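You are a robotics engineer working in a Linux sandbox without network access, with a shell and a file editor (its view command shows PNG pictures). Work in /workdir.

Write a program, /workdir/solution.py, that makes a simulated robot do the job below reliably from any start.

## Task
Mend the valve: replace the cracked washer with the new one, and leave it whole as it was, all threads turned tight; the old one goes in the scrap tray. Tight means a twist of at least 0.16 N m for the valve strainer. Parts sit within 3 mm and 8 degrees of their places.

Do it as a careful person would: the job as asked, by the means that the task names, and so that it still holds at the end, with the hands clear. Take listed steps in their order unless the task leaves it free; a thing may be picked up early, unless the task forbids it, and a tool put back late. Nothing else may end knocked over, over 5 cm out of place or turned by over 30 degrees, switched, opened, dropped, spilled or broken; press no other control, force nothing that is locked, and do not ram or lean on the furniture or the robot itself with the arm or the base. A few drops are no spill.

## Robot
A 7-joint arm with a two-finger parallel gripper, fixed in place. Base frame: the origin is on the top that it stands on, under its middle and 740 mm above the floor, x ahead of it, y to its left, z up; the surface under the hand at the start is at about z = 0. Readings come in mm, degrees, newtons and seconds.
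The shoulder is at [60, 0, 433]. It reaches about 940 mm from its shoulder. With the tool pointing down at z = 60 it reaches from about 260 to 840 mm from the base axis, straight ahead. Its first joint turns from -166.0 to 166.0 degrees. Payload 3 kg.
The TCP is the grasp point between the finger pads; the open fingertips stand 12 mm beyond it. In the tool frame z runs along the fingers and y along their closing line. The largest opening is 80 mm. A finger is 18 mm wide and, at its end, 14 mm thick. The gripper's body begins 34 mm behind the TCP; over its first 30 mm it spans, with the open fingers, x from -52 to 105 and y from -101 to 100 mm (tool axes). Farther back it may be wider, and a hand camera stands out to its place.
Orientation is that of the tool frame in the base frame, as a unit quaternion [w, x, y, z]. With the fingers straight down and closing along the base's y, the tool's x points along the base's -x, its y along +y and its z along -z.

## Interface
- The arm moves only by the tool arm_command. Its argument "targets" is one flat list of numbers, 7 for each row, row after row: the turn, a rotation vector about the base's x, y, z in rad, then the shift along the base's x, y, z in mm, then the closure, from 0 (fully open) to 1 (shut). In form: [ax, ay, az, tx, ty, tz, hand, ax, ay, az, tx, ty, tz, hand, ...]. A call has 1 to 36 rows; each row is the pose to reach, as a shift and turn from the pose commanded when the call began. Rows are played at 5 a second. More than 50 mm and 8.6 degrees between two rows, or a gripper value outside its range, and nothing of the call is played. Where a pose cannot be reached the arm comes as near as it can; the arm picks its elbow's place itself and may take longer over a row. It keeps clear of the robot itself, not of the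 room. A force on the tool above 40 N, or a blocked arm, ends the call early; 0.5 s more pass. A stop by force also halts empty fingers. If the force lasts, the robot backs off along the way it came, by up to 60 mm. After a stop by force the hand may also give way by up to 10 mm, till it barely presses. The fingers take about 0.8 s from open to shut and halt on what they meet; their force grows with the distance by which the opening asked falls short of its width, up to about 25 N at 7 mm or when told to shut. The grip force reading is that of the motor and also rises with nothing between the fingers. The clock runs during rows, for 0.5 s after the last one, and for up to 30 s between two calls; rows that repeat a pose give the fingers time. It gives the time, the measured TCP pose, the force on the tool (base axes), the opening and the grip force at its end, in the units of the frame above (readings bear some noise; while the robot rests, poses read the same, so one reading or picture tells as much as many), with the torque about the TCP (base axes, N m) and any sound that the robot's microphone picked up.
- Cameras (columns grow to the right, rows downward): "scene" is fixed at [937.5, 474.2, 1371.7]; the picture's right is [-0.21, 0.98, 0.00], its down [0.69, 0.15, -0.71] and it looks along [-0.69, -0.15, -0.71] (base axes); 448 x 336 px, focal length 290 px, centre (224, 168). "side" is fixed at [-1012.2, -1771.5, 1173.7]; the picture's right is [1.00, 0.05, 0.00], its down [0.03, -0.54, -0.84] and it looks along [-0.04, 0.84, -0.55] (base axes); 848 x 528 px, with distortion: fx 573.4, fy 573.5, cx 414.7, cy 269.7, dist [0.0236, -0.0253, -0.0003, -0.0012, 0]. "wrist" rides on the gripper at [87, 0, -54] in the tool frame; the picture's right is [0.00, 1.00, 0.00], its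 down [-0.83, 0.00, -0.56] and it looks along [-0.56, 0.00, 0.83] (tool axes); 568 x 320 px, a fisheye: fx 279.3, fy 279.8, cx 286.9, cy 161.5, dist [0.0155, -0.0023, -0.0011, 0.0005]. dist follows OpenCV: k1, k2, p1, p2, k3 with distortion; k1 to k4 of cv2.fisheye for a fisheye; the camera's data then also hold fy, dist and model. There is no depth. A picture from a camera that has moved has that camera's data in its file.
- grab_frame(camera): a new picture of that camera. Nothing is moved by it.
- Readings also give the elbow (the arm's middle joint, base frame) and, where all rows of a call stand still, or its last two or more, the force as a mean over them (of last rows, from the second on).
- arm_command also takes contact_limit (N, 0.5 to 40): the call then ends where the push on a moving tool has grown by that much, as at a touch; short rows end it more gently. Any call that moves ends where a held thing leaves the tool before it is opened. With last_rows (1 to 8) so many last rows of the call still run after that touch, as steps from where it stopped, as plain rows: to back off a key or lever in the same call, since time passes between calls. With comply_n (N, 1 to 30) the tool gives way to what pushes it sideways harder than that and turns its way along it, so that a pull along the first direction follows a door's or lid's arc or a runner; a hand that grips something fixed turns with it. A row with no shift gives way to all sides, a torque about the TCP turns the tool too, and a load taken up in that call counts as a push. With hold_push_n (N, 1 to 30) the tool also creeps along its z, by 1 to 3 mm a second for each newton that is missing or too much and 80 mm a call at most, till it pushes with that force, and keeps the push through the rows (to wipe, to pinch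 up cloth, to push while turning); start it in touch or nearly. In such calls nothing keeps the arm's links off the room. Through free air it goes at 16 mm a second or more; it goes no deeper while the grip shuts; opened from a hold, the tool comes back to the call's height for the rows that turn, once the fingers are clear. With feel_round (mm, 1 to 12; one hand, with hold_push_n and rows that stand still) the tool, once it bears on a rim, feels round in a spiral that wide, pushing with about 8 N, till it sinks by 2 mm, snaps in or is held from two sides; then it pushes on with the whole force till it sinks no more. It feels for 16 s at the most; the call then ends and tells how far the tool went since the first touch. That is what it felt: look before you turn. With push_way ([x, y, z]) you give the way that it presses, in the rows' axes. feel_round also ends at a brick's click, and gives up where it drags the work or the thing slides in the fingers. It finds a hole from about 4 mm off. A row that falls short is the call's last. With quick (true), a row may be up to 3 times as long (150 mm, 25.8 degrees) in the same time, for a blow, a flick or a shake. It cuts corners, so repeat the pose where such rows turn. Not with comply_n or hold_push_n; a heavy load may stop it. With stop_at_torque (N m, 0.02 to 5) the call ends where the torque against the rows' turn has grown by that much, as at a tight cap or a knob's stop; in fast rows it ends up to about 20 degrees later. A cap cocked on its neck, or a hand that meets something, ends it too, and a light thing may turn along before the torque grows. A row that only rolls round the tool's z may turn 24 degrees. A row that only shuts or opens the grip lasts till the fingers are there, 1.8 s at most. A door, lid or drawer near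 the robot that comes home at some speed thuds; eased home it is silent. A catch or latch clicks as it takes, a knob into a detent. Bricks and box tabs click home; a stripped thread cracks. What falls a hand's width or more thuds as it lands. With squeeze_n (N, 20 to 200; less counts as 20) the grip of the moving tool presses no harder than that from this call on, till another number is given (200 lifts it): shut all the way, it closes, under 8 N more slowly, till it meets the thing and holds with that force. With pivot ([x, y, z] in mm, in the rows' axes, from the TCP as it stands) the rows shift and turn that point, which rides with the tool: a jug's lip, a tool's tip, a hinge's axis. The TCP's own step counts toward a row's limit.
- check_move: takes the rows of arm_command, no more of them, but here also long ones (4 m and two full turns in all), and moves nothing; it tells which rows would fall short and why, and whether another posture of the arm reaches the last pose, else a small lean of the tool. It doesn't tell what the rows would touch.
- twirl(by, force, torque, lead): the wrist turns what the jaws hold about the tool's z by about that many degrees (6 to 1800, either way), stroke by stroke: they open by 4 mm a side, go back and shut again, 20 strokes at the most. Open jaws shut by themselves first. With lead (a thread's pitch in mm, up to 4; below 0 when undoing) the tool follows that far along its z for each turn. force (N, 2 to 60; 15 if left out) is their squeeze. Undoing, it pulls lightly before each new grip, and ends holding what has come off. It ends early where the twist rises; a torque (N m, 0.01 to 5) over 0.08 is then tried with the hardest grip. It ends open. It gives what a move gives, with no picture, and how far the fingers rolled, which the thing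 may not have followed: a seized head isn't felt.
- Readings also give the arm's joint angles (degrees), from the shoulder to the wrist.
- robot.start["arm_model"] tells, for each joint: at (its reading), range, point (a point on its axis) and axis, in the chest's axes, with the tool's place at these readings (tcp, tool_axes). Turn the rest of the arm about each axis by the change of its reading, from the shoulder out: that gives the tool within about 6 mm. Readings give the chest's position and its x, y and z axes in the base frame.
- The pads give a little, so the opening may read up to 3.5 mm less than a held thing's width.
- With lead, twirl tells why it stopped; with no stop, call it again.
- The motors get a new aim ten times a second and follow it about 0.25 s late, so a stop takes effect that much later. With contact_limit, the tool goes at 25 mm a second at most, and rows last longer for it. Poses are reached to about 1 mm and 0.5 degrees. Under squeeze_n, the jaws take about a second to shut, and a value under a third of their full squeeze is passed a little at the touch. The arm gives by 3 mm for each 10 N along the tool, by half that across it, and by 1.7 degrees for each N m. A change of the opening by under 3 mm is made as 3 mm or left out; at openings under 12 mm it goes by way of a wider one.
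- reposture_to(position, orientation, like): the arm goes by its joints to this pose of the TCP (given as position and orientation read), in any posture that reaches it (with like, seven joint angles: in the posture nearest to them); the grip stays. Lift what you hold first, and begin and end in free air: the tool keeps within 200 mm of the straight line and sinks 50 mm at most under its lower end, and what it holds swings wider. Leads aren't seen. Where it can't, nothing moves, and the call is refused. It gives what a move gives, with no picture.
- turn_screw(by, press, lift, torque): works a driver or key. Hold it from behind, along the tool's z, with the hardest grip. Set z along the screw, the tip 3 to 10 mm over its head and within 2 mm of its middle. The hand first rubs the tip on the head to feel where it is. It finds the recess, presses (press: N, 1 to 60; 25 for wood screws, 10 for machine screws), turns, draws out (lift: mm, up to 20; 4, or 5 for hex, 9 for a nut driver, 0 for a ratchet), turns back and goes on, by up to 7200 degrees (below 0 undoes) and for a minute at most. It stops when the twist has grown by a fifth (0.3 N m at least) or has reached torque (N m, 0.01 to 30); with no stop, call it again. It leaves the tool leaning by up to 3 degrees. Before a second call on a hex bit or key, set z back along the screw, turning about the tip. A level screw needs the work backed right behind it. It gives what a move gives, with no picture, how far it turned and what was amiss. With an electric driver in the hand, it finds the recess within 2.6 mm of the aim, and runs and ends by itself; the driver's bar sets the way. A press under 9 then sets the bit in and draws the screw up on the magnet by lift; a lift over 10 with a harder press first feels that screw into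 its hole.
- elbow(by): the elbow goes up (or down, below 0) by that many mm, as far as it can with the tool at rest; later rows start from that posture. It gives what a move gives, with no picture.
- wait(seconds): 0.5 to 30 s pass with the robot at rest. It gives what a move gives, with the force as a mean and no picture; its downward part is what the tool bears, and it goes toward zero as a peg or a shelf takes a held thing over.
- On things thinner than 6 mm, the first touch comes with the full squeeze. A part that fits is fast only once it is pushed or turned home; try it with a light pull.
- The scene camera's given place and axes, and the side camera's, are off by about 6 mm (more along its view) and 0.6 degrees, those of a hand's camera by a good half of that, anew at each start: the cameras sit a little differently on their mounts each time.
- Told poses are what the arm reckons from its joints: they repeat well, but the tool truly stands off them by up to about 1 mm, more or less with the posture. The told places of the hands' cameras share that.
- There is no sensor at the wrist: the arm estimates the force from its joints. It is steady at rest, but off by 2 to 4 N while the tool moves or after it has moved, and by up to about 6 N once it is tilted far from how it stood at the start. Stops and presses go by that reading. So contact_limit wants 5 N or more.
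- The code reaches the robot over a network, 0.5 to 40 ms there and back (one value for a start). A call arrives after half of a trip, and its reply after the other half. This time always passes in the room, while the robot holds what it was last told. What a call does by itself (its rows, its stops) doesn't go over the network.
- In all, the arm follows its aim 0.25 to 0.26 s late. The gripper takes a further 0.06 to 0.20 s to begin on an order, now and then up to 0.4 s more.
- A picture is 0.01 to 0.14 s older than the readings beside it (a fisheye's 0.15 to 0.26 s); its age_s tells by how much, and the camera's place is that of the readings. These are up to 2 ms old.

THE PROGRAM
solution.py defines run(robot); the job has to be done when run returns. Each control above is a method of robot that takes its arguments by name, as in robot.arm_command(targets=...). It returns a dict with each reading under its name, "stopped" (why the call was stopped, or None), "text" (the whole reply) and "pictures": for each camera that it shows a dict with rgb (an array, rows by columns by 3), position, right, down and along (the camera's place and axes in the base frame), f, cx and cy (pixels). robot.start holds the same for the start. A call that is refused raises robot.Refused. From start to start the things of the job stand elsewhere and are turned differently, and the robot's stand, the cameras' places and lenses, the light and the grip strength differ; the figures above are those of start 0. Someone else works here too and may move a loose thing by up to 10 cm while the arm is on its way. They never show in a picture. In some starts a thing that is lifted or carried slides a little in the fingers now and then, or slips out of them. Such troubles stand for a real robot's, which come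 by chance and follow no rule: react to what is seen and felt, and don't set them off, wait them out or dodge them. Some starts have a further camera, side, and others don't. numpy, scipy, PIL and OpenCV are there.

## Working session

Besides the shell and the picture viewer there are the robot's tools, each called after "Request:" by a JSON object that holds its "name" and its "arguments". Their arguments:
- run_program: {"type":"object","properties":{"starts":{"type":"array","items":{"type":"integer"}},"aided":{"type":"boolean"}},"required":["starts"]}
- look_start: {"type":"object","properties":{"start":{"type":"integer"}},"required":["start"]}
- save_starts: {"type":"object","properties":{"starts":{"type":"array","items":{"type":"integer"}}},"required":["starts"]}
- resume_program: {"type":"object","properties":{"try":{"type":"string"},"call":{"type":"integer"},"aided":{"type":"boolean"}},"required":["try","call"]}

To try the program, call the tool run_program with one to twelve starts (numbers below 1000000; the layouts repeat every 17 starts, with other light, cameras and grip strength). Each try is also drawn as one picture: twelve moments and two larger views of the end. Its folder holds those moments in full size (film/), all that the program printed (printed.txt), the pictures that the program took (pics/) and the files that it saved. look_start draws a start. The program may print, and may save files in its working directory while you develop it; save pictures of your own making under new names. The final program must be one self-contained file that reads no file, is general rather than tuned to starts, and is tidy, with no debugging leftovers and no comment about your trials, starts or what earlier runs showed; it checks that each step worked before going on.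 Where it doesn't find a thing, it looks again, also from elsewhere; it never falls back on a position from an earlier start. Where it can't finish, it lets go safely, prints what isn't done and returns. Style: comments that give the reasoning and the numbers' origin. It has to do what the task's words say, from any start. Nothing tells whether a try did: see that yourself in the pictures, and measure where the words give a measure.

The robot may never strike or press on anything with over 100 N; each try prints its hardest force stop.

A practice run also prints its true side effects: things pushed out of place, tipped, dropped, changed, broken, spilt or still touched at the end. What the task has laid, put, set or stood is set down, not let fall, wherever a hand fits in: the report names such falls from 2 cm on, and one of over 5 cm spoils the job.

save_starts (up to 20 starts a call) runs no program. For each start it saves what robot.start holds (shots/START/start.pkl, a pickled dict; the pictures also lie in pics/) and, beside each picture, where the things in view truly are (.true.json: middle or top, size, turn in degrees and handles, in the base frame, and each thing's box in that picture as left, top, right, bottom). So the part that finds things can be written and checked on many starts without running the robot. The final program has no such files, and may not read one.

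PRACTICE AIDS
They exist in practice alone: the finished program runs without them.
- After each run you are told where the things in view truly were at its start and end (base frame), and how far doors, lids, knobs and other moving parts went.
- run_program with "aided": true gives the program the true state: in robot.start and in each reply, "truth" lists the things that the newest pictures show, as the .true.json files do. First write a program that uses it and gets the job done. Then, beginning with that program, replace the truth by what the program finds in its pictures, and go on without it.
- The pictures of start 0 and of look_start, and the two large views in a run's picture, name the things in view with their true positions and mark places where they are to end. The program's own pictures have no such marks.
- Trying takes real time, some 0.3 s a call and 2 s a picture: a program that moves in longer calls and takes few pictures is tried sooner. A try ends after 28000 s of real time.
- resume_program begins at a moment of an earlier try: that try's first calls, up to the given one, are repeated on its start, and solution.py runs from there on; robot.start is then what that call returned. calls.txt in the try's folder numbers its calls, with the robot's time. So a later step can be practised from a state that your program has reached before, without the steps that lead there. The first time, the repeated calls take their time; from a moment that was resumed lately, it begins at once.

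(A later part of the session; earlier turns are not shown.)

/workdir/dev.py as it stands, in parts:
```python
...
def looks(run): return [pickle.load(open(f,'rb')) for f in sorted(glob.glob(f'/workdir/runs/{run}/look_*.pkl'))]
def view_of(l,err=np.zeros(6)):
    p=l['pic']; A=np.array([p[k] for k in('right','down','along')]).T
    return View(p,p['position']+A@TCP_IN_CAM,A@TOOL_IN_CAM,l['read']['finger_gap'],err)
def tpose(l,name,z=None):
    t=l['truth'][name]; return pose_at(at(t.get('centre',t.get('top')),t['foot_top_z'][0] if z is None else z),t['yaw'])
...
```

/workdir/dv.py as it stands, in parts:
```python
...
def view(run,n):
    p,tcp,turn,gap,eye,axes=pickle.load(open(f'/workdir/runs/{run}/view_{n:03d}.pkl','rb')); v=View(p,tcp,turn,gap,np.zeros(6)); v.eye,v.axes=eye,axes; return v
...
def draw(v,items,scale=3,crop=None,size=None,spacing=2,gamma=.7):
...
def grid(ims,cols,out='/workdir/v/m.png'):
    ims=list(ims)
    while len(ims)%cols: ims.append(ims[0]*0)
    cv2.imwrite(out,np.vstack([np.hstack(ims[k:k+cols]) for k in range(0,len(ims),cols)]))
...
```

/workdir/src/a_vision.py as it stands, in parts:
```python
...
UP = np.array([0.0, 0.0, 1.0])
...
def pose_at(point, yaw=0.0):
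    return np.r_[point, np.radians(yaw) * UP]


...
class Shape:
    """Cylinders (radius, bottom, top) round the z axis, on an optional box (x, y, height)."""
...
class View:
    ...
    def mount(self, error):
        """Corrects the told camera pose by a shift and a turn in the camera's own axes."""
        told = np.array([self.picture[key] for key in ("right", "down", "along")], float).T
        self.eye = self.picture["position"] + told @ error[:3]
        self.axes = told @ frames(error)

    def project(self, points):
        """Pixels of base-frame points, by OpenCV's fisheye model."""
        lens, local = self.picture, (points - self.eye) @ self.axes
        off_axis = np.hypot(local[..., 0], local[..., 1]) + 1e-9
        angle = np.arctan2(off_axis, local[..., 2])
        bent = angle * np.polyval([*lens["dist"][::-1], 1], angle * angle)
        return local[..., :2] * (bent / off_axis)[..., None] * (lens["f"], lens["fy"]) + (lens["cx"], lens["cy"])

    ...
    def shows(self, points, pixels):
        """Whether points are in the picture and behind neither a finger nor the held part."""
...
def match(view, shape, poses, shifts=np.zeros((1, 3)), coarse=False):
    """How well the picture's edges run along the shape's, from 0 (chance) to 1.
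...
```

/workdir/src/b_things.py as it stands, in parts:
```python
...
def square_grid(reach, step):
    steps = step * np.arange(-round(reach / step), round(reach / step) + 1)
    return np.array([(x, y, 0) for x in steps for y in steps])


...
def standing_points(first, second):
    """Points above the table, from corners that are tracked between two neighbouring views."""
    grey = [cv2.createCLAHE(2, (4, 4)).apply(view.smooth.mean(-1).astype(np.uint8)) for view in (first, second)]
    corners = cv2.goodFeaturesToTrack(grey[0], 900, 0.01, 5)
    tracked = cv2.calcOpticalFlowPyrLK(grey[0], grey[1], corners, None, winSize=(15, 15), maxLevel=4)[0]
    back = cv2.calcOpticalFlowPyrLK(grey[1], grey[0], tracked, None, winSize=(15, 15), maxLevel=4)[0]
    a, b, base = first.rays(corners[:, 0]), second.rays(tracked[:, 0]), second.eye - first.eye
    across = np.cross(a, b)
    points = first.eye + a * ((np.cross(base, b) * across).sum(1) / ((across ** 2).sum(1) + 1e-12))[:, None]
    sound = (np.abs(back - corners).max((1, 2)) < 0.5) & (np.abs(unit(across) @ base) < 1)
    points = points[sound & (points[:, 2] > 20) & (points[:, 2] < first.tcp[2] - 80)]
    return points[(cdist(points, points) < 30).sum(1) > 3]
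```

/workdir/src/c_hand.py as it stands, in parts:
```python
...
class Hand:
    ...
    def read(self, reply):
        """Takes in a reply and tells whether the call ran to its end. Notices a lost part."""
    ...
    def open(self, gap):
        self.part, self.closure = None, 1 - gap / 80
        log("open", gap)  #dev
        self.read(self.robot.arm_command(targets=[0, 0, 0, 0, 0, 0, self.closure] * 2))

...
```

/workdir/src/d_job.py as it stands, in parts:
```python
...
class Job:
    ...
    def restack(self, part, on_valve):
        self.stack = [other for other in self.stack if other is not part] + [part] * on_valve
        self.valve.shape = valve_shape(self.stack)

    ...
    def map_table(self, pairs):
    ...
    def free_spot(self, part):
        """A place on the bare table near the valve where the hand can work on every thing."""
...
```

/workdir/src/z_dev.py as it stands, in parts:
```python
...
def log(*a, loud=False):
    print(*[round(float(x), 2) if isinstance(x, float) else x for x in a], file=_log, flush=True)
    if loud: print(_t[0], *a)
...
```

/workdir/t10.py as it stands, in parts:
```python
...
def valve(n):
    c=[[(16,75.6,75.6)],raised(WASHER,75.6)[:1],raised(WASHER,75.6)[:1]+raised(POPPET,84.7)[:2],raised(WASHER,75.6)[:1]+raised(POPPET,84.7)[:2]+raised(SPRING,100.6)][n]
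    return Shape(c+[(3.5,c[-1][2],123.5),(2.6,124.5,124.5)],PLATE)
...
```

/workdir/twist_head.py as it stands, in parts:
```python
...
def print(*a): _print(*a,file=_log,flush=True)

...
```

```bash
cd /workdir && grep -E "^(FIT|=====|plan|MISS|MISHAP)" runs/012_start0/log.txt | awk '{k=$1 $2 $3 $4; if ($1=="FIT") k=$1 $2 $3; if (k!=p) print; p=k}' | cut -c1-150 | tail -n +13; grep LOOK runs/012_start0/log.txt | tail -1
```

```text
===== strainer park
plan strainer 0.0 [175.88 491.96 112.7 ] (30, 0, 0) 52 True
FIT 12 valve 0.82 [175.62 491.78   0.09] tilt 0.0 grey [-0.27 -0.18  0.09]
FIT 12 strainer 0.79 [175.76 491.47  58.03] tilt 0.09 grey [-0.12 -0.5   0.33]
plan strainer 0.01 [175.74 491.55 113.03] (30, 0, 0) 52 True
FIT 13 held strainer 0.53 [250.95 327.18  26.93] tilt 0.61 [ 0.4  -0.27  1.36]
===== strainer park
plan strainer 0.47 [250.8  326.7   55.15] (30, 0, 0) 52 True
FIT 14 strainer 0.65 [249.86 324.01  -0.57] tilt 0.26 grey [-0.72 -2.67 -0.71]
===== spring park
plan spring 0.0 [175.62 491.78 118.69] (30, 0, 0) 14 True
FIT 15 valve 0.78 [173.03 486.49  -0.67] tilt 0.0 grey [-2.58 -5.29 -0.76]
FIT 15 spring 0.71 [173.79 485.56 100.91] tilt 0.19 grey [-1.83 -6.22  0.22]
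plan spring 0.11 [173.79 485.5  118.91] (30, 0, 0) 14 True
FIT 16 held spring 0.5 [322.33 458.15  27.7 ] tilt 8.61 [-1.86  0.35 -0.11]
===== spring park
plan spring 0.36 [323.83 457.06  18.73] (40, 0, 0) 14 True
FIT 17 spring 0.5 [323.41 454.65   0.01] tilt 0.25 grey [-0.43 -2.47 -0.72]
===== poppet park
plan poppet 0.0 [173.03 486.49 101.63] (30, 0, 0) 17 True
FIT 18 valve 0.75 [172.94 486.4   -0.69] tilt 0.0 grey [-0.1  -0.09 -0.02]
FIT 18 poppet 0.69 [173.08 486.09  84.21] tilt 0.09 brass [ 0.05 -0.4   0.18]
plan poppet 0.19 [173.1  486.1  101.81] (30, 0, 0) 17 True
FIT 19 held poppet 0.72 [322.54 516.5   28.64] tilt 1.19 [ 0.23 -0.07 -0.72]
===== poppet park
plan poppet 0.18 [322.96 516.71  17.33] (30, 0, 0) 17 True
FIT 20 poppet 0.78 [322.83 516.68  -0.48] tilt 0.2 brass [-0.15 -0.   -0.21]
===== cracked washer scrap
plan cracked washer 0.0 [172.94 486.4   91.31] (30, 0, 0) 33 True
FIT 21 valve 0.8 [172.37 486.35   0.07] tilt 0.0 grey [-0.57 -0.05  0.76]
FIT 21 cracked washer 0.73 [171.96 486.26  75.58] tilt 0.1 grey [-0.97 -0.15  0.67]
plan cracked washer 0.19 [171.97 486.26  91.98] (30, 0, 0) 33 True
FIT 22 held cracked washer 0.59 [292.6  625.34  89.57] tilt 0.46 [-0.24 -0.04  0.42]
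FIT 22 scrap tray 0.94 [291.01 626.16  -2.38] tilt 0.0 dark [-1.45  0.73 -0.78]
FIT 23 held cracked washer 0.42 [290.82 626.36  32.13] tilt 0.66 [-0.07  0.04 -0.57]
===== cracked washer scrap
plan cracked washer 0.4 [290.97 625.8   20.23] (30, 0, 0) 33 True
FIT 24 cracked washer 0.81 [290.76 625.69   3.95] tilt 0.11 grey [-0.18 -0.13  0.12]
===== new washer fit
plan new washer 0.0 [ 46.44 372.2   17.11] (30, 0, 0) 33 True
FIT 25 new washer 0.91 [ 48.41 371.65   3.74] tilt 0.02 red [ 1.97 -0.55  1.63]
plan new washer 0.05 [ 48.41 371.65  18.74] (30, 0, 0) 33 True
FIT 26 held new washer 0.68 [171.98 487.61 147.18] tilt 0.91 [-0.42  0.15  1.45]
FIT 26 valve 0.78 [173.06 486.51  -0.29] tilt 0.0 grey [ 0.69  0.16 -0.36]
===== new washer fit
plan new washer 0.48 [172.37 487.02  91.68] (30, 0, 0) 33 True
FIT 27 valve 0.66 [172.7  486.58  -0.37] tilt 0.0 grey [-0.36  0.06 -0.08]
FIT 27 new washer 0.74 [172.69 485.73  75.21] tilt 0.14 red [ 0.35 -1.3  -1.47]
===== poppet fit
plan poppet 0.22 [322.85 516.72  17.12] (30, 0, 0) 17 True
FIT 28 poppet 0.76 [322.69 516.99  -0.37] tilt 0.11 brass [-0.14  0.31  0.11]
plan poppet 0.01 [322.69 517.01  17.23] (30, 0, 0) 17 True
FIT 29 held poppet 0.79 [172.4  486.76 147.43] tilt 0.1 [ 0.01  0.12 -0.1 ]
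FIT 29 valve 0.8 [172.78 486.32  -0.36] tilt 0.0 grey [ 0.08 -0.26  0.01]
===== poppet fit
plan poppet 0.04 [172.97 486.07 103.23] (30, 0, 0) 17 True
FIT 30 valve 0.69 [172.79 486.45  -0.32] tilt 0.0 grey [0.01 0.13 0.04]
FIT 30 poppet 0.67 [172.82 486.21  84.42] tilt 0.17 brass [-0.15  0.13 -1.22]
===== spring fit
plan spring 0.6 [323.48 454.61  18.01] (40, 0, 0) 14 True
FIT 31 spring 0.46 [323.03 455.19  -0.1 ] tilt 0.13 grey [-0.38  0.54 -0.12]
plan spring 0.65 [322.99 455.19  17.9 ] (10, 0, 0) 14 True
FIT 32 held spring 0.73 [172.68 487.35 146.77] tilt 2.73 [-0.14  0.33  0.73]
FIT 32 valve 0.77 [172.78 486.42  -0.29] tilt 0.0 grey [-0.01 -0.03  0.03]
===== spring fit
plan spring 0.11 [172.43 486.8  119.12] (30, 0, 0) 14 True
FIT 33 valve 0.64 [172.62 486.22  -0.17] tilt 0.0 grey [-0.16 -0.2   0.12]
FIT 33 spring 0.65 [172.35 485.71 101.32] tilt 0.19 grey [-0.11 -1.06  0.2 ]
===== strainer fit
plan strainer 0.09 [249.81 324.26  54.43] (30, 0, 0) 52 True
FIT 34 strainer 0.61 [249.99 323.91  -0.49] tilt 0.22 grey [ 0.13 -0.1   0.08]
plan strainer 0.03 [250.   324.12  54.51] (30, 0, 0) 52 True
FIT 35 held strainer 0.68 [171.79 486.57 148.  ] tilt 0.25 [-0.14  0.31  0.01]
FIT 35 valve 0.78 [172.27 486.23   0.  ] tilt 0.0 grey [-0.35  0.    0.17]
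===== strainer fit
plan strainer 0.15 [170.61 484.96 114.95] (30, 0, 0) 52 True
FIT 36 valve 0.28 [167.86 485.88   0.23] tilt 0.0 grey [-4.41 -0.34  0.23]
FIT 36 strainer 0.82 [168.22 485.19  57.96] tilt 0.11 grey [-2.41  0.55 -1.99]
LOOK 36 cpu 21.73
```

```bash
cd /workdir && awk '/===== strainer fit/{f=1} f' runs/012_start0/log.txt | grep -v "^FIT\|^LOOK" | cut -c1-190 | tail -n +18 | head -80
```

```text
move [250.1 323.5  74.4] [30  0  0] {'contact_limit': 10}
   t 379.7 p [250.4, 323.8, 74.3] F [-0.2, 1.0, 0.0] Tz 0.02 gap 50.2 j [ 63  29   2 153  26  -3 -51] 
move [250.4 323.8 206.2] [30  0  0] 
   t 381.1 p [249.8, 323.9, 206.5] F [-0.2, 0.5, -1.6] Tz 0.09 gap 50.2 j [ 84   0 -25 160   0  20 -30] 
move [172.72 485.61 202.89] [30.   -0.3  -0.26] 
   t 382.8 p [172.5, 486.3, 202.6] F [0.4, 0.3, -2.0] Tz 0.13 gap 50.2 j [ 94  16 -15 138  10  27 -36] 
   t 383.8 p [172.4, 486.1, 202.9] F [0.3, 0.1, -1.5] Tz 0.07 gap 50.2 j [ 94  16 -15 138  10  27 -36] 
move [172.67 485.86 189.4 ] [30.    0.01 -0.21] 
   t 384.7 p [173.7, 485.7, 189.5] F [-0.8, 1.0, -1.4] Tz 0.22 gap 50.2 j [ 92  18 -14 138  11  25 -38] 
move [172.67 485.86 182.4 ] [30.    0.01 -0.21] 
   t 385.5 p [171.9, 485.3, 182.0] F [1.1, 0.1, -1.2] Tz 0.12 gap 50.2 j [ 93  19 -14 137  10  24 -37] 
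move [172.67 485.86 117.6 ] [30.    0.01 -0.21] {'contact_limit': 6}
   t 390.7 p [173.2, 486.2, 118.7] F [-0.4, 0.4, -0.4] Tz 0.22 gap 50.2 j [ 89  29 -10 135  17  17 -42] ["stopped in row 22: the force on the tool changed by as much as was asked; the comman
move [172.67 485.86 117.6 ] [30.    0.01 -0.21] {'contact_limit': 6}
   t 391.4 p [173.2, 486.2, 118.7] F [2.2, 0.3, 1.9] Tz 0.24 gap 50.2 j [ 89  29 -10 135  17  17 -42] 
move [173.2  486.2  118.14] [-70   0   0] {'stop_at_torque': 0.35}
   t 394.9 p [172.9, 486.4, 118.2] F [1.9, 0.0, 2.8] Tz 0.19 gap 50.2 j [111  34 -28 132  42  23  40] 
open 66
   t 396.5 p [172.7, 486.4, 118.2] F [-0.5, -0.2, 0.4] Tz 0.18 gap 66.2 j [111  34 -28 132  42  23  40] 
move [172.67 485.86 118.2 ] [130   0   0] 
   t 402.8 p [172.4, 485.7, 117.0] F [0.1, 1.1, 0.1] Tz 0.19 gap 66.2 j [  67   29    8  135  -14   16 -120] 
open 0
   t 404.6 p [172.4, 485.9, 117.0] F [-0.9, -0.2, 1.1] Tz 0.12 gap 51.8 j [  67   29    8  135  -14   16 -120] 
   t 405.6 p [172.4, 485.9, 117.0] F [-0.9, -0.2, 1.1] Tz 0.13 gap 51.8 j [  67   29    8  135  -14   16 -120] 
move [172.4  485.9  115.89] [-70   0   0] {'stop_at_torque': 0.35}
   t 412.4 p [173.9, 486.5, 116.1] F [4.3, 1.9, -0.8] Tz 0.21 gap 51.8 j [110  34 -27 132  41  23  40] 
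open 66
   t 413.9 p [173.9, 486.5, 116.0] F [-0.7, 0.1, -1.0] Tz 0.22 gap 65.9 j [110  34 -27 132  41  23  40] 
move [172.67 485.86 116.  ] [130   0   0] 
   t 420.3 p [171.2, 485.1, 115.9] F [0.3, 1.5, 0.1] Tz -0.05 gap 65.9 j [  66   29    9  135  -16   17 -118] 
open 0
   t 421.6 p [171.0, 485.4, 115.9] F [-1.0, 1.0, 0.4] Tz -0.05 gap 51.6 j [  66   30    9  135  -16   17 -118] 
   t 422.6 p [171.0, 485.4, 115.9] F [-0.9, 0.9, 0.2] Tz -0.05 gap 51.6 j [  66   30    9  135  -16   17 -118] 
move [171.   485.4  114.79] [-70   0   0] {'stop_at_torque': 0.35}
   t 433.3 p [174.7, 486.7, 115.0] F [7.5, 5.6, -0.4] Tz 0.04 gap 51.6 j [109  34 -26 132  42  22  40] 
open 66
   t 434.9 p [175.1, 486.8, 114.8] F [-0.2, -0.1, 0.4] Tz 0.0 gap 65.6 j [109  34 -26 132  42  22  40] 
move [172.67 485.86 114.8 ] [130   0   0] 
   t 441.2 p [168.6, 484.1, 114.8] F [0.4, -0.1, 0.3] Tz 0.09 gap 65.6 j [  65   30   10  135  -17   16 -118] 
open 0
   t 443.1 p [168.6, 484.6, 114.8] F [-0.8, 3.5, 1.0] Tz 0.0 gap 50.5 j [  65   30   10  135  -17   16 -118] 
   t 444.1 p [168.6, 484.6, 114.8] F [-0.7, 3.8, 0.9] Tz -0.01 gap 50.5 j [  65   30   10  135  -17   16 -118] 
move [168.6  484.6  113.69] [-70   0   0] {'stop_at_torque': 0.35}
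   t 455.6 p [172.9, 485.1, 114.4] F [9.1, 5.1, -0.5] Tz -0.03 gap 50.5 j [108  34 -26 132  40  21  41] 
open 66
   t 457.6 p [173.5, 485.3, 113.9] F [0.0, 0.6, 0.3] Tz -0.04 gap 66.4 j [108  34 -25 132  40  21  41] 
move [172.67 485.86 113.9 ] [130   0   0] 
   t 463.9 p [167.8, 484.7, 114.3] F [0.0, 0.4, -0.5] Tz 0.04 gap 66.4 j [  65   30   10  135  -17   16 -117] 
open 0
   t 465.2 p [168.4, 484.2, 114.0] F [-0.4, -0.1, -0.6] Tz 0.1 gap 51.6 j [  65   30   10  135  -17   16 -117] 
   t 466.2 p [168.4, 484.2, 114.0] F [-0.5, 0.0, -0.6] Tz 0.11 gap 51.6 j [  65   30   10  135  -17   16 -117] 
move [168.4  484.2  112.89] [-70   0   0] {'stop_at_torque': 0.35}
   t 472.6 p [170.7, 484.9, 112.9] F [7.6, 4.0, -0.1] Tz 0.02 gap 51.6 j [108  34 -25 132  40  21  42] 
open 66
   t 474.3 p [170.7, 484.9, 112.8] F [0.0, -0.1, 0.2] Tz 0.03 gap 65.6 j [108  34 -25 132  40  21  42] 
move [172.67 485.86 112.6 ] [60  0  0] 
   t 478.6 p [169.5, 486.1, 112.4] F [0.2, 0.3, 0.9] Tz 0.12 gap 65.6 j [ 80  30  -2 135   3  16 -63] 
   t 495.2 p [168.9, 485.1, 111.4] F [0.0, 0.5, -0.5] Tz 0.06 gap 64.5 j [101  32 -19 133  32  19  44] ['fingers rolled: 156.0', 'strokes: 3', 'stopped: the twist at the wrist rose to the to
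move [172.67 485.86 112.6 ] [60  0  0] 
   t 499.5 p [172.5, 485.8, 112.8] F [0.2, 0.1, 1.0] Tz 0.13 gap 64.5 j [ 72  30   4 135  -7  16 -55] 
   t 511.6 p [170.8, 484.2, 112.6] F [-0.4, 0.3, 0.1] Tz 0.29 gap 64.3 j [ 72  30   4 135  -7  16 -52] ['fingers rolled: 2.0', 'strokes: 2', 'stopped: the twist at the wrist rose to the torq
move [170.8 484.2 160. ] [60  0  0] 
   t 512.9 p [170.9, 483.5, 159.9] F [0.9, 0.7, -1.0] Tz 0.07 gap 64.3 j [ 70  22   6 137  -6  21 -55] 
===== strainer fit
plan strainer 0.15 [170.61 484.96 114.95] (30, 0, 0) 52 True
move [170.61 484.85 160.  ] [30  0  0] 
   t 514.5 p [169.6, 484.9, 160.0] F [0.9, 1.4, -1.0] Tz 0.04 gap 64.3 j [ 76  22   1 137  -1  21 -29] 
   t 515.5 p [169.8, 484.9, 160.0] F [1.0, 1.4, -1.0] Tz 0.04 gap 64.3 j [ 76  22   2 137  -1  21 -29] 
move [169.8 484.9 170. ] [30.26 -0.16 -0.02] 
   t 517.0 p [169.6, 485.0, 170.0] F [0.9, 0.2, -0.6] Tz 0.13 gap 64.3 j [ 75  20   2 137  -1  22 -29] 
move [169.6 485.  300. ] [30.26 -0.16 -0.02] 
   t 518.4 p [170.2, 484.9, 300.6] F [-0.3, 0.9, -1.5] Tz 0.1 gap 64.3 j [ 74   2   4 137   0  40 -30] 
```

```bash
cd /workdir && python - <<'E'
import re,glob,numpy as np
np.set_printoptions(precision=2,suppress=True)
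P=[]
for f in sorted(glob.glob('runs/010_start*/log.txt')):
    R=[]
    for l in open(f):
        m=re.match(r'move \[(.*?)\] (\S+) t (\S+) p \[(.*?)\] F \[(.*?)\]',l)
        if m and 'stopped' not in l and 'reach' not in l:
            a=np.array(m[1].split(),float); p=np.array(m[4].split(','),float); R.append((a,p-a,float(m[2])))
    E=np.array([r[1] for r in R]); print(f,E.mean(0),E.std(0))
    for r,q in zip(R,R[1:]):
        if np.linalg.norm((r[0]-q[0])[:2])<.2 and r[2]==q[2]: P.append((abs(r[0][2]-q[0][2]),*r[1][:2],*q[1][:2]))
P=np.array(P)
for lo,hi in((1,8),(8,20),(20,50),(50,200)):
    Q=P[(P[:,0]>lo)&(P[:,0]<=hi)]; a=Q[:,1:3].ravel(); b=Q[:,3:].ravel(); print(lo,hi,len(Q),a.std().round(2),b.std().round(2),np.corrcoef(a,b)[0,1].round(2),(a-b).std().round(2))
E
awk '/===== strainer park/{f=1} f' runs/012_start0/log.txt | grep -v "^FIT\|^LOOK" | cut -c1-120 | head -62 | tail -32
```

```text
runs/010_start0/log.txt [-0.03  0.02 -0.05] [0.29 0.34 0.34]
runs/010_start1/log.txt [ 0.08 -0.18  0.09] [0.4  0.38 0.28]
runs/010_start2/log.txt [-0.15  0.06 -0.02] [0.5  0.47 0.39]
runs/010_start3/log.txt [-0.03 -0.09  0.04] [0.35 0.43 0.4 ]
runs/010_start4/log.txt [ 0.06 -0.01 -0.02] [0.36 0.32 0.33]
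runs/010_start5/log.txt [-0.13 -0.18  0.05] [0.29 0.36 0.39]
runs/010_start6/log.txt [-0.09 -0.09 -0.04] [0.36 0.33 0.38]
runs/010_start7/log.txt [ 0.01 -0.02 -0.19] [0.38 0.41 0.39]
1 8 61 0.33 0.31 0.43 0.34
8 20 68 0.4 0.34 -0.04 0.53
20 50 102 0.34 0.34 0.15 0.44
50 200 140 0.36 0.37 0.15 0.48
move [175.61 491.34 115.2 ] [-50   0   0] 
   t 100.7 p [175.1, 490.1, 115.1] F [-0.3, 0.6, 0.6] Tz 0.11 gap 65.6 j [118  38 -35 130  50  27  15] 
open 0
   t 102.3 p [174.7, 491.1, 115.2] F [-0.9, 4.0, 0.8] Tz 0.1 gap 50.5 j [118  38 -35 130  51  27  15] 
   t 103.3 p [174.7, 491.1, 115.2] F [-0.8, 4.0, 0.8] Tz 0.1 gap 50.5 j [118  38 -35 130  51  27  15] 
move [174.7  491.1  116.37] [160   0   0] 
   t 110.1 p [176.5, 492.9, 116.5] F [4.8, 9.0, -0.4] Tz 0.09 gap 50.2 j [  75   30    2  134   -2   16 -159] 
open 66
   t 112.0 p [176.5, 493.4, 116.3] F [-1.2, 0.6, 0.8] Tz 0.1 gap 66.4 j [  75   30    2  133   -2   17 -159] 
move [175.89 492.32 116.3 ] [-50   0   0] 
   t 118.8 p [175.0, 489.2, 116.3] F [0.0, 1.1, -0.2] Tz 0.21 gap 66.4 j [118  37 -35 130  51  26  15] 
open 0
   t 120.4 p [174.1, 490.7, 116.4] F [-0.3, 5.6, 0.2] Tz 0.11 gap 50.2 j [118  37 -35 130  51  26  15] 
   t 121.4 p [174.1, 490.7, 116.4] F [-0.5, 5.4, 0.2] Tz 0.14 gap 50.2 j [118  37 -35 130  51  26  15] 
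move [174.1  490.7  117.57] [160   0   0] 
   t 128.2 p [176.4, 492.1, 118.4] F [6.4, 10.5, -0.8] Tz 0.13 gap 50.2 j [  75   29    2  134   -3   16 -158] 
move [176.4 492.1 130.4] [160   0   0] {'contact_limit': 8}
   t 129.5 p [177.1, 491.5, 117.9] F [5.1, 6.8, -4.7] Tz 0.13 gap 50.2 j [  74   29    2  134   -3   16 -158] ["stopped 
move [176.4 492.1 118.4] [160   0   0] 
   t 130.2 p [176.8, 491.4, 118.1] F [8.4, 6.6, -4.2] Tz 0.11 gap 50.2 j [  74   29    2  134   -3   17 -158] 
open 66
   t 132.2 p [177.1, 491.5, 117.8] F [0.1, 0.3, -0.2] Tz 0.16 gap 66.2 j [  74   29    2  134   -3   17 -158] 
move [175.87 489.56 117.8 ] [-50   0   0] 
   t 138.9 p [172.6, 487.8, 119.3] F [-0.4, 0.5, 0.5] Tz 0.18 gap 66.2 j [118  36 -35 131  50  26  16] 
open 0
   t 140.3 p [172.6, 488.0, 119.3] F [-0.2, 1.0, 0.5] Tz 0.2 gap 50.2 j [118  36 -35 131  50  26  16] 
   t 141.3 p [172.6, 488.0, 119.3] F [-0.1, 1.0, 0.6] Tz 0.21 gap 50.2 j [118  36 -35 131  50  26  16] 
move [172.6  488.   120.47] [160   0   0] 
   t 148.0 p [174.7, 490.8, 121.7] F [6.7, 10.1, -2.4] Tz 0.16 gap 50.2 j [  73   29    3  134   -4   17 -157] 
move [174.7 490.8 133.7] [160   0   0] {'contact_limit': 8}
   t 149.3 p [175.0, 490.0, 120.8] F [4.7, 8.1, -4.1] Tz 0.19 gap 50.2 j [  73   29    3  134   -4   17 -157] ["stopped 
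move [174.7 490.8 121.7] [160   0   0] 
```

```bash
cd /workdir && python dv.py z 012_start0 13 16 17 31 32 26 23 33
```

```text
(no output)
```

View /workdir/v/m.png

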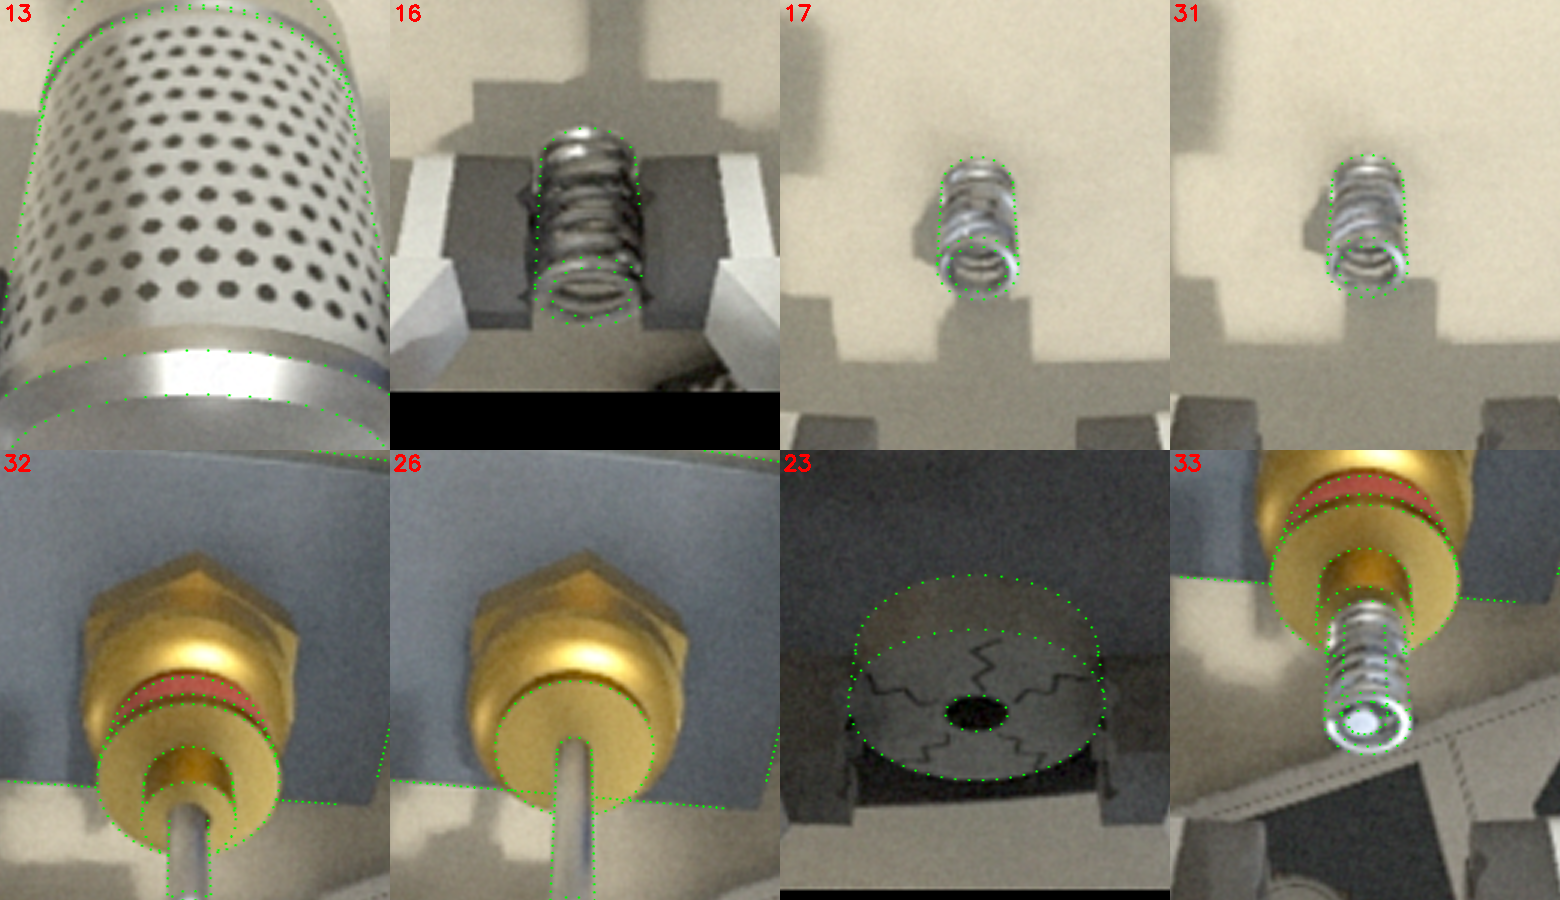

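```bash
cd /workdir && cat > t9.py <<'E'
from dev import *
X=pickle.load(open('errs.pkl','rb'))
nm='valve spring'; D=[]
for s in range(8):
    L=looks(f'010_start{s}')
    for i,l in enumerate(L):
        if l['tag']=='put '+nm or l['tag']=='pre '+nm and i>20:
            v=view_of(l,X[s][6:]); D.append((v,tpose(l,nm),0))
        if l['tag'] in('lifted '+nm,'low '+nm,'hover '+nm):
            v=view_of(l,X[s][6:]); D.append((v,pose_at(v.tcp-18.4*UP),1))
def mk(p): r,b,t,ri,zi=p; return Shape([(r,b,t),(ri,zi,zi)])
sf=square_grid(2,.2)
def sc(p):
    m=np.array([match(v,mk(p),tp[None],sf).max() for v,tp,k in D]); k=np.array([d[2] for d in D]); return m[k==0].mean(),m[k==1].mean(),m.min()
p=np.array([6.5,1,24,4.7,24])
for it in range(2):
  for i in range(5):
    ds=np.array([-.9,-.6,-.3,0,.3,.6,.9]); S=np.array([sc(p+d*np.eye(5)[i]) for d in ds])
    if it: print(i,p[i],S[:,0],S[:,1])
    p[i]+=ds[S[:,:2].sum(1).argmax()]
print(p,sc(p))
E
export OMP_NUM_THREADS=1; time python t9.py
```

```text
0 6.8 [0.55 0.6  0.67 0.66 0.56 0.46 0.43] [0.52 0.57 0.62 0.63 0.54 0.43 0.38]
1 1.0 [0.67 0.67 0.67 0.67 0.66 0.66 0.65] [0.58 0.6  0.62 0.62 0.62 0.62 0.62]
2 24.3 [0.64 0.65 0.66 0.67 0.67 0.67 0.67] [0.61 0.62 0.63 0.62 0.61 0.59 0.56]
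3 3.8000000000000003 [0.67 0.67 0.67 0.67 0.67 0.67 0.67] [0.62 0.62 0.62 0.62 0.62 0.62 0.62]
4 23.1 [0.67 0.67 0.67 0.67 0.67 0.67 0.67] [0.62 0.62 0.62 0.62 0.62 0.62 0.62]
[ 6.5  1.  24.3  2.9 22.2] (np.float64(0.665434587179341), np.float64(0.6227686004787386), np.float64(0.5549279805807334))
real	0m5.526s
user	0m5.221s
sys	0m0.221s
```

```bash
cd /workdir && cat > t12.py <<'E'
from dv import *
ims=[]
for run in ('012_start0','012_start1'):
    c,ps,e=pickle.load(open(f'runs/{run}/map.pkl','rb'))
    for n in (1,3,5):
        v=view(run,n); v.mount(e); im=draw(v,[],1.15)
        for p in c[c[:,2]>1]:
            if v.shows(p,v.project(p)): cv2.circle(im,tuple((v.project(p)*1.15).astype(int)),2,(0,0,255),-1)
        for z,col in ((0,(0,255,0)),(100,(255,255,0))):
            for t in np.linspace(-1,1,30):
                for p in ((180,180*t,z),(180*t,180,z),(180*t,-180,z)):
                    cv2.circle(im,tuple((v.project(np.array(p))*1.15).astype(int)),1,col,-1)
        ims.append(im)
grid(ims,3)
E
python t12.py
```

```text
(no output)
```

View /workdir/v/m.png

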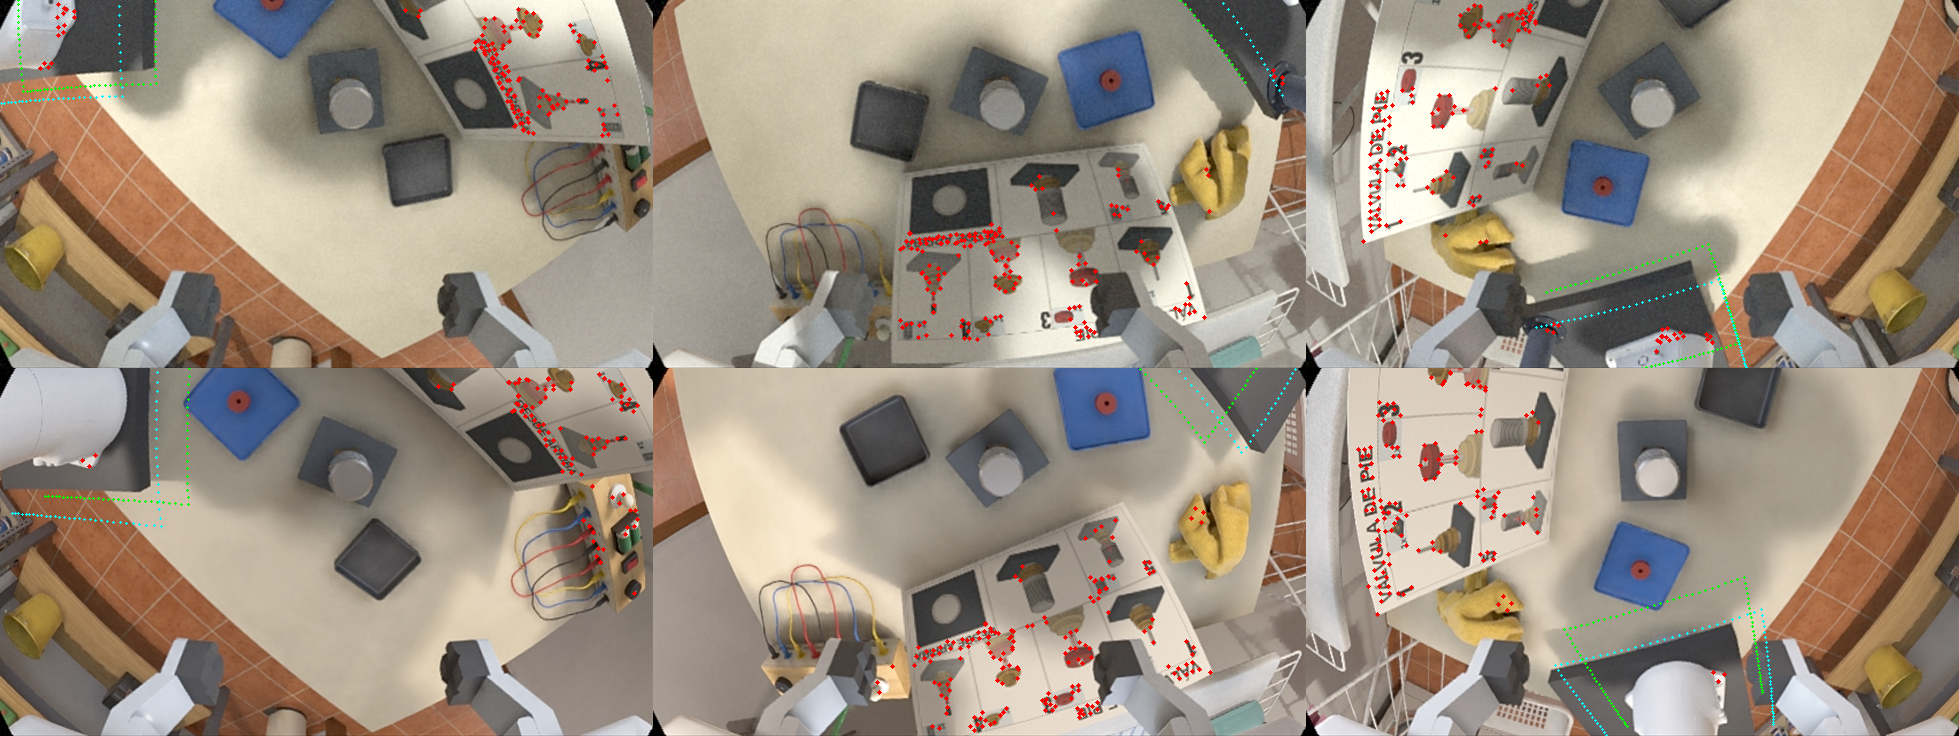

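View /workdir/runs/012_start1/film.png

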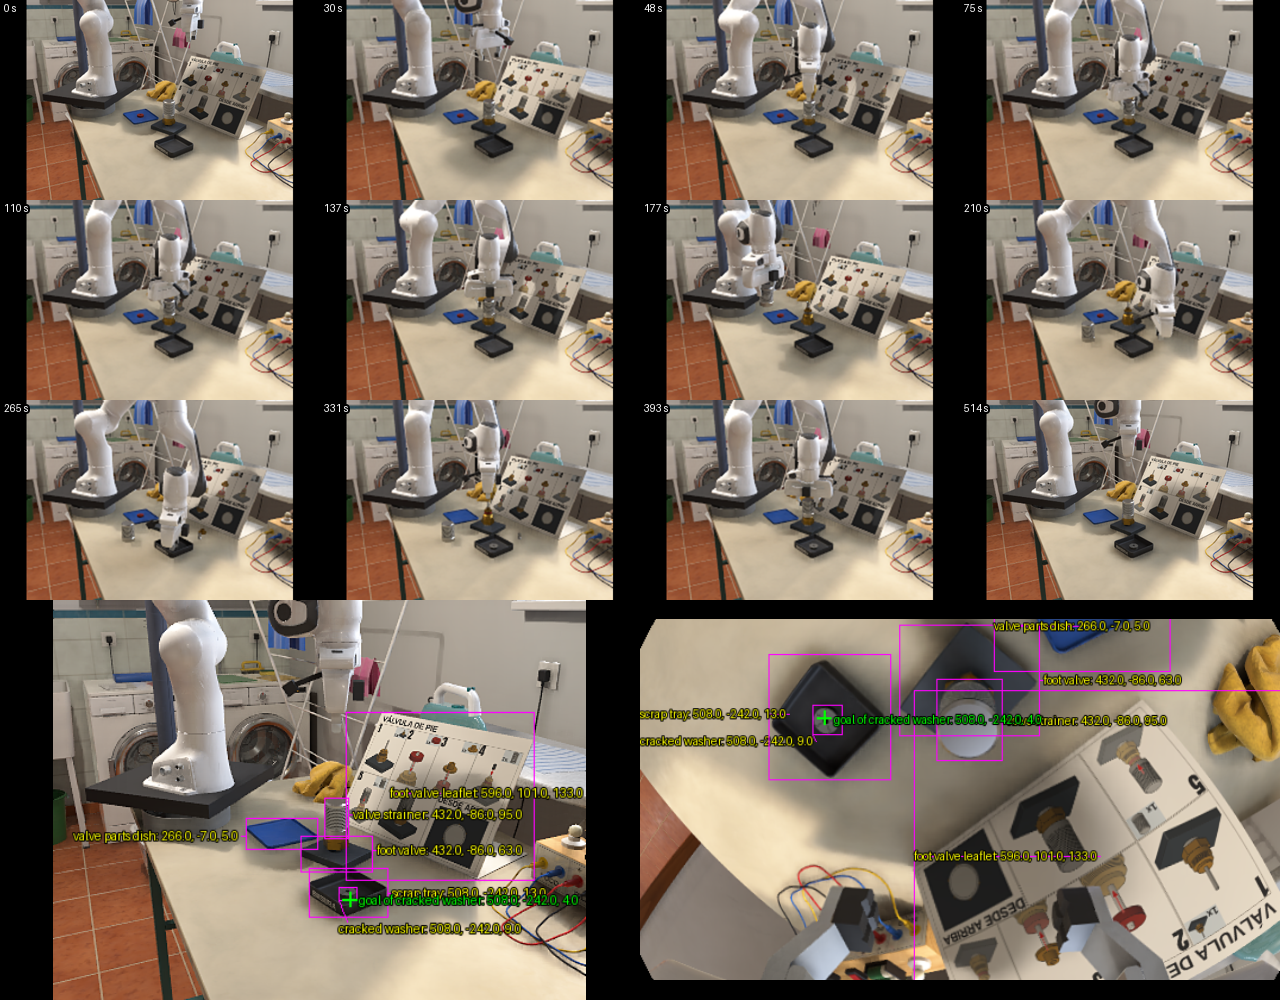

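```bash
cd /workdir && python - <<'E'
s=open('src/b_things.py').read()
s=s.replace("900, 0.01, 5)","2500, 0.001, 4)").replace("(cdist(points, points) < 30).sum(1) > 3","(cdist(points, points) < 20).sum(1) > 2")
open('src/b_things.py','w').write(s)
E
cat > t12.py <<'E'
from dv import *
ims=[]
for run in sys.argv[1:]:
    c,ps,e=pickle.load(open(f'runs/{run}/map.pkl','rb'))
    vs=[view(run,n) for n in range(1,7)]
    j=Job.__new__(Job)
    class R: start=None
    Hand.__init__=lambda s,r:None
    j=Job(R); j.hand.mount_error=e; j.valve.pose=ps[0]; j.map_table([vs[0:2],vs[2:4],vs[4:]])
    c=j.clutter; sp=[]
    for p in (j.strainer,j.spring,j.poppet): j.restack(p,False); p.pose=pose_at(j.free_spot(p)); sp.append((p.shape,p.pose))
    for v in vs[::2]:
        im=draw(v,sp,1.15)
        for p in c:
            if v.shows(p,v.project(p)): cv2.circle(im,tuple((v.project(p)*1.15).astype(int)),1,(0,0,255) if p[2]>1 else (255,255,0),-1)
        ims.append(im)
grid(ims,3)
E
python t12.py 012_start0 012_start1
```

```text
(no output)
```

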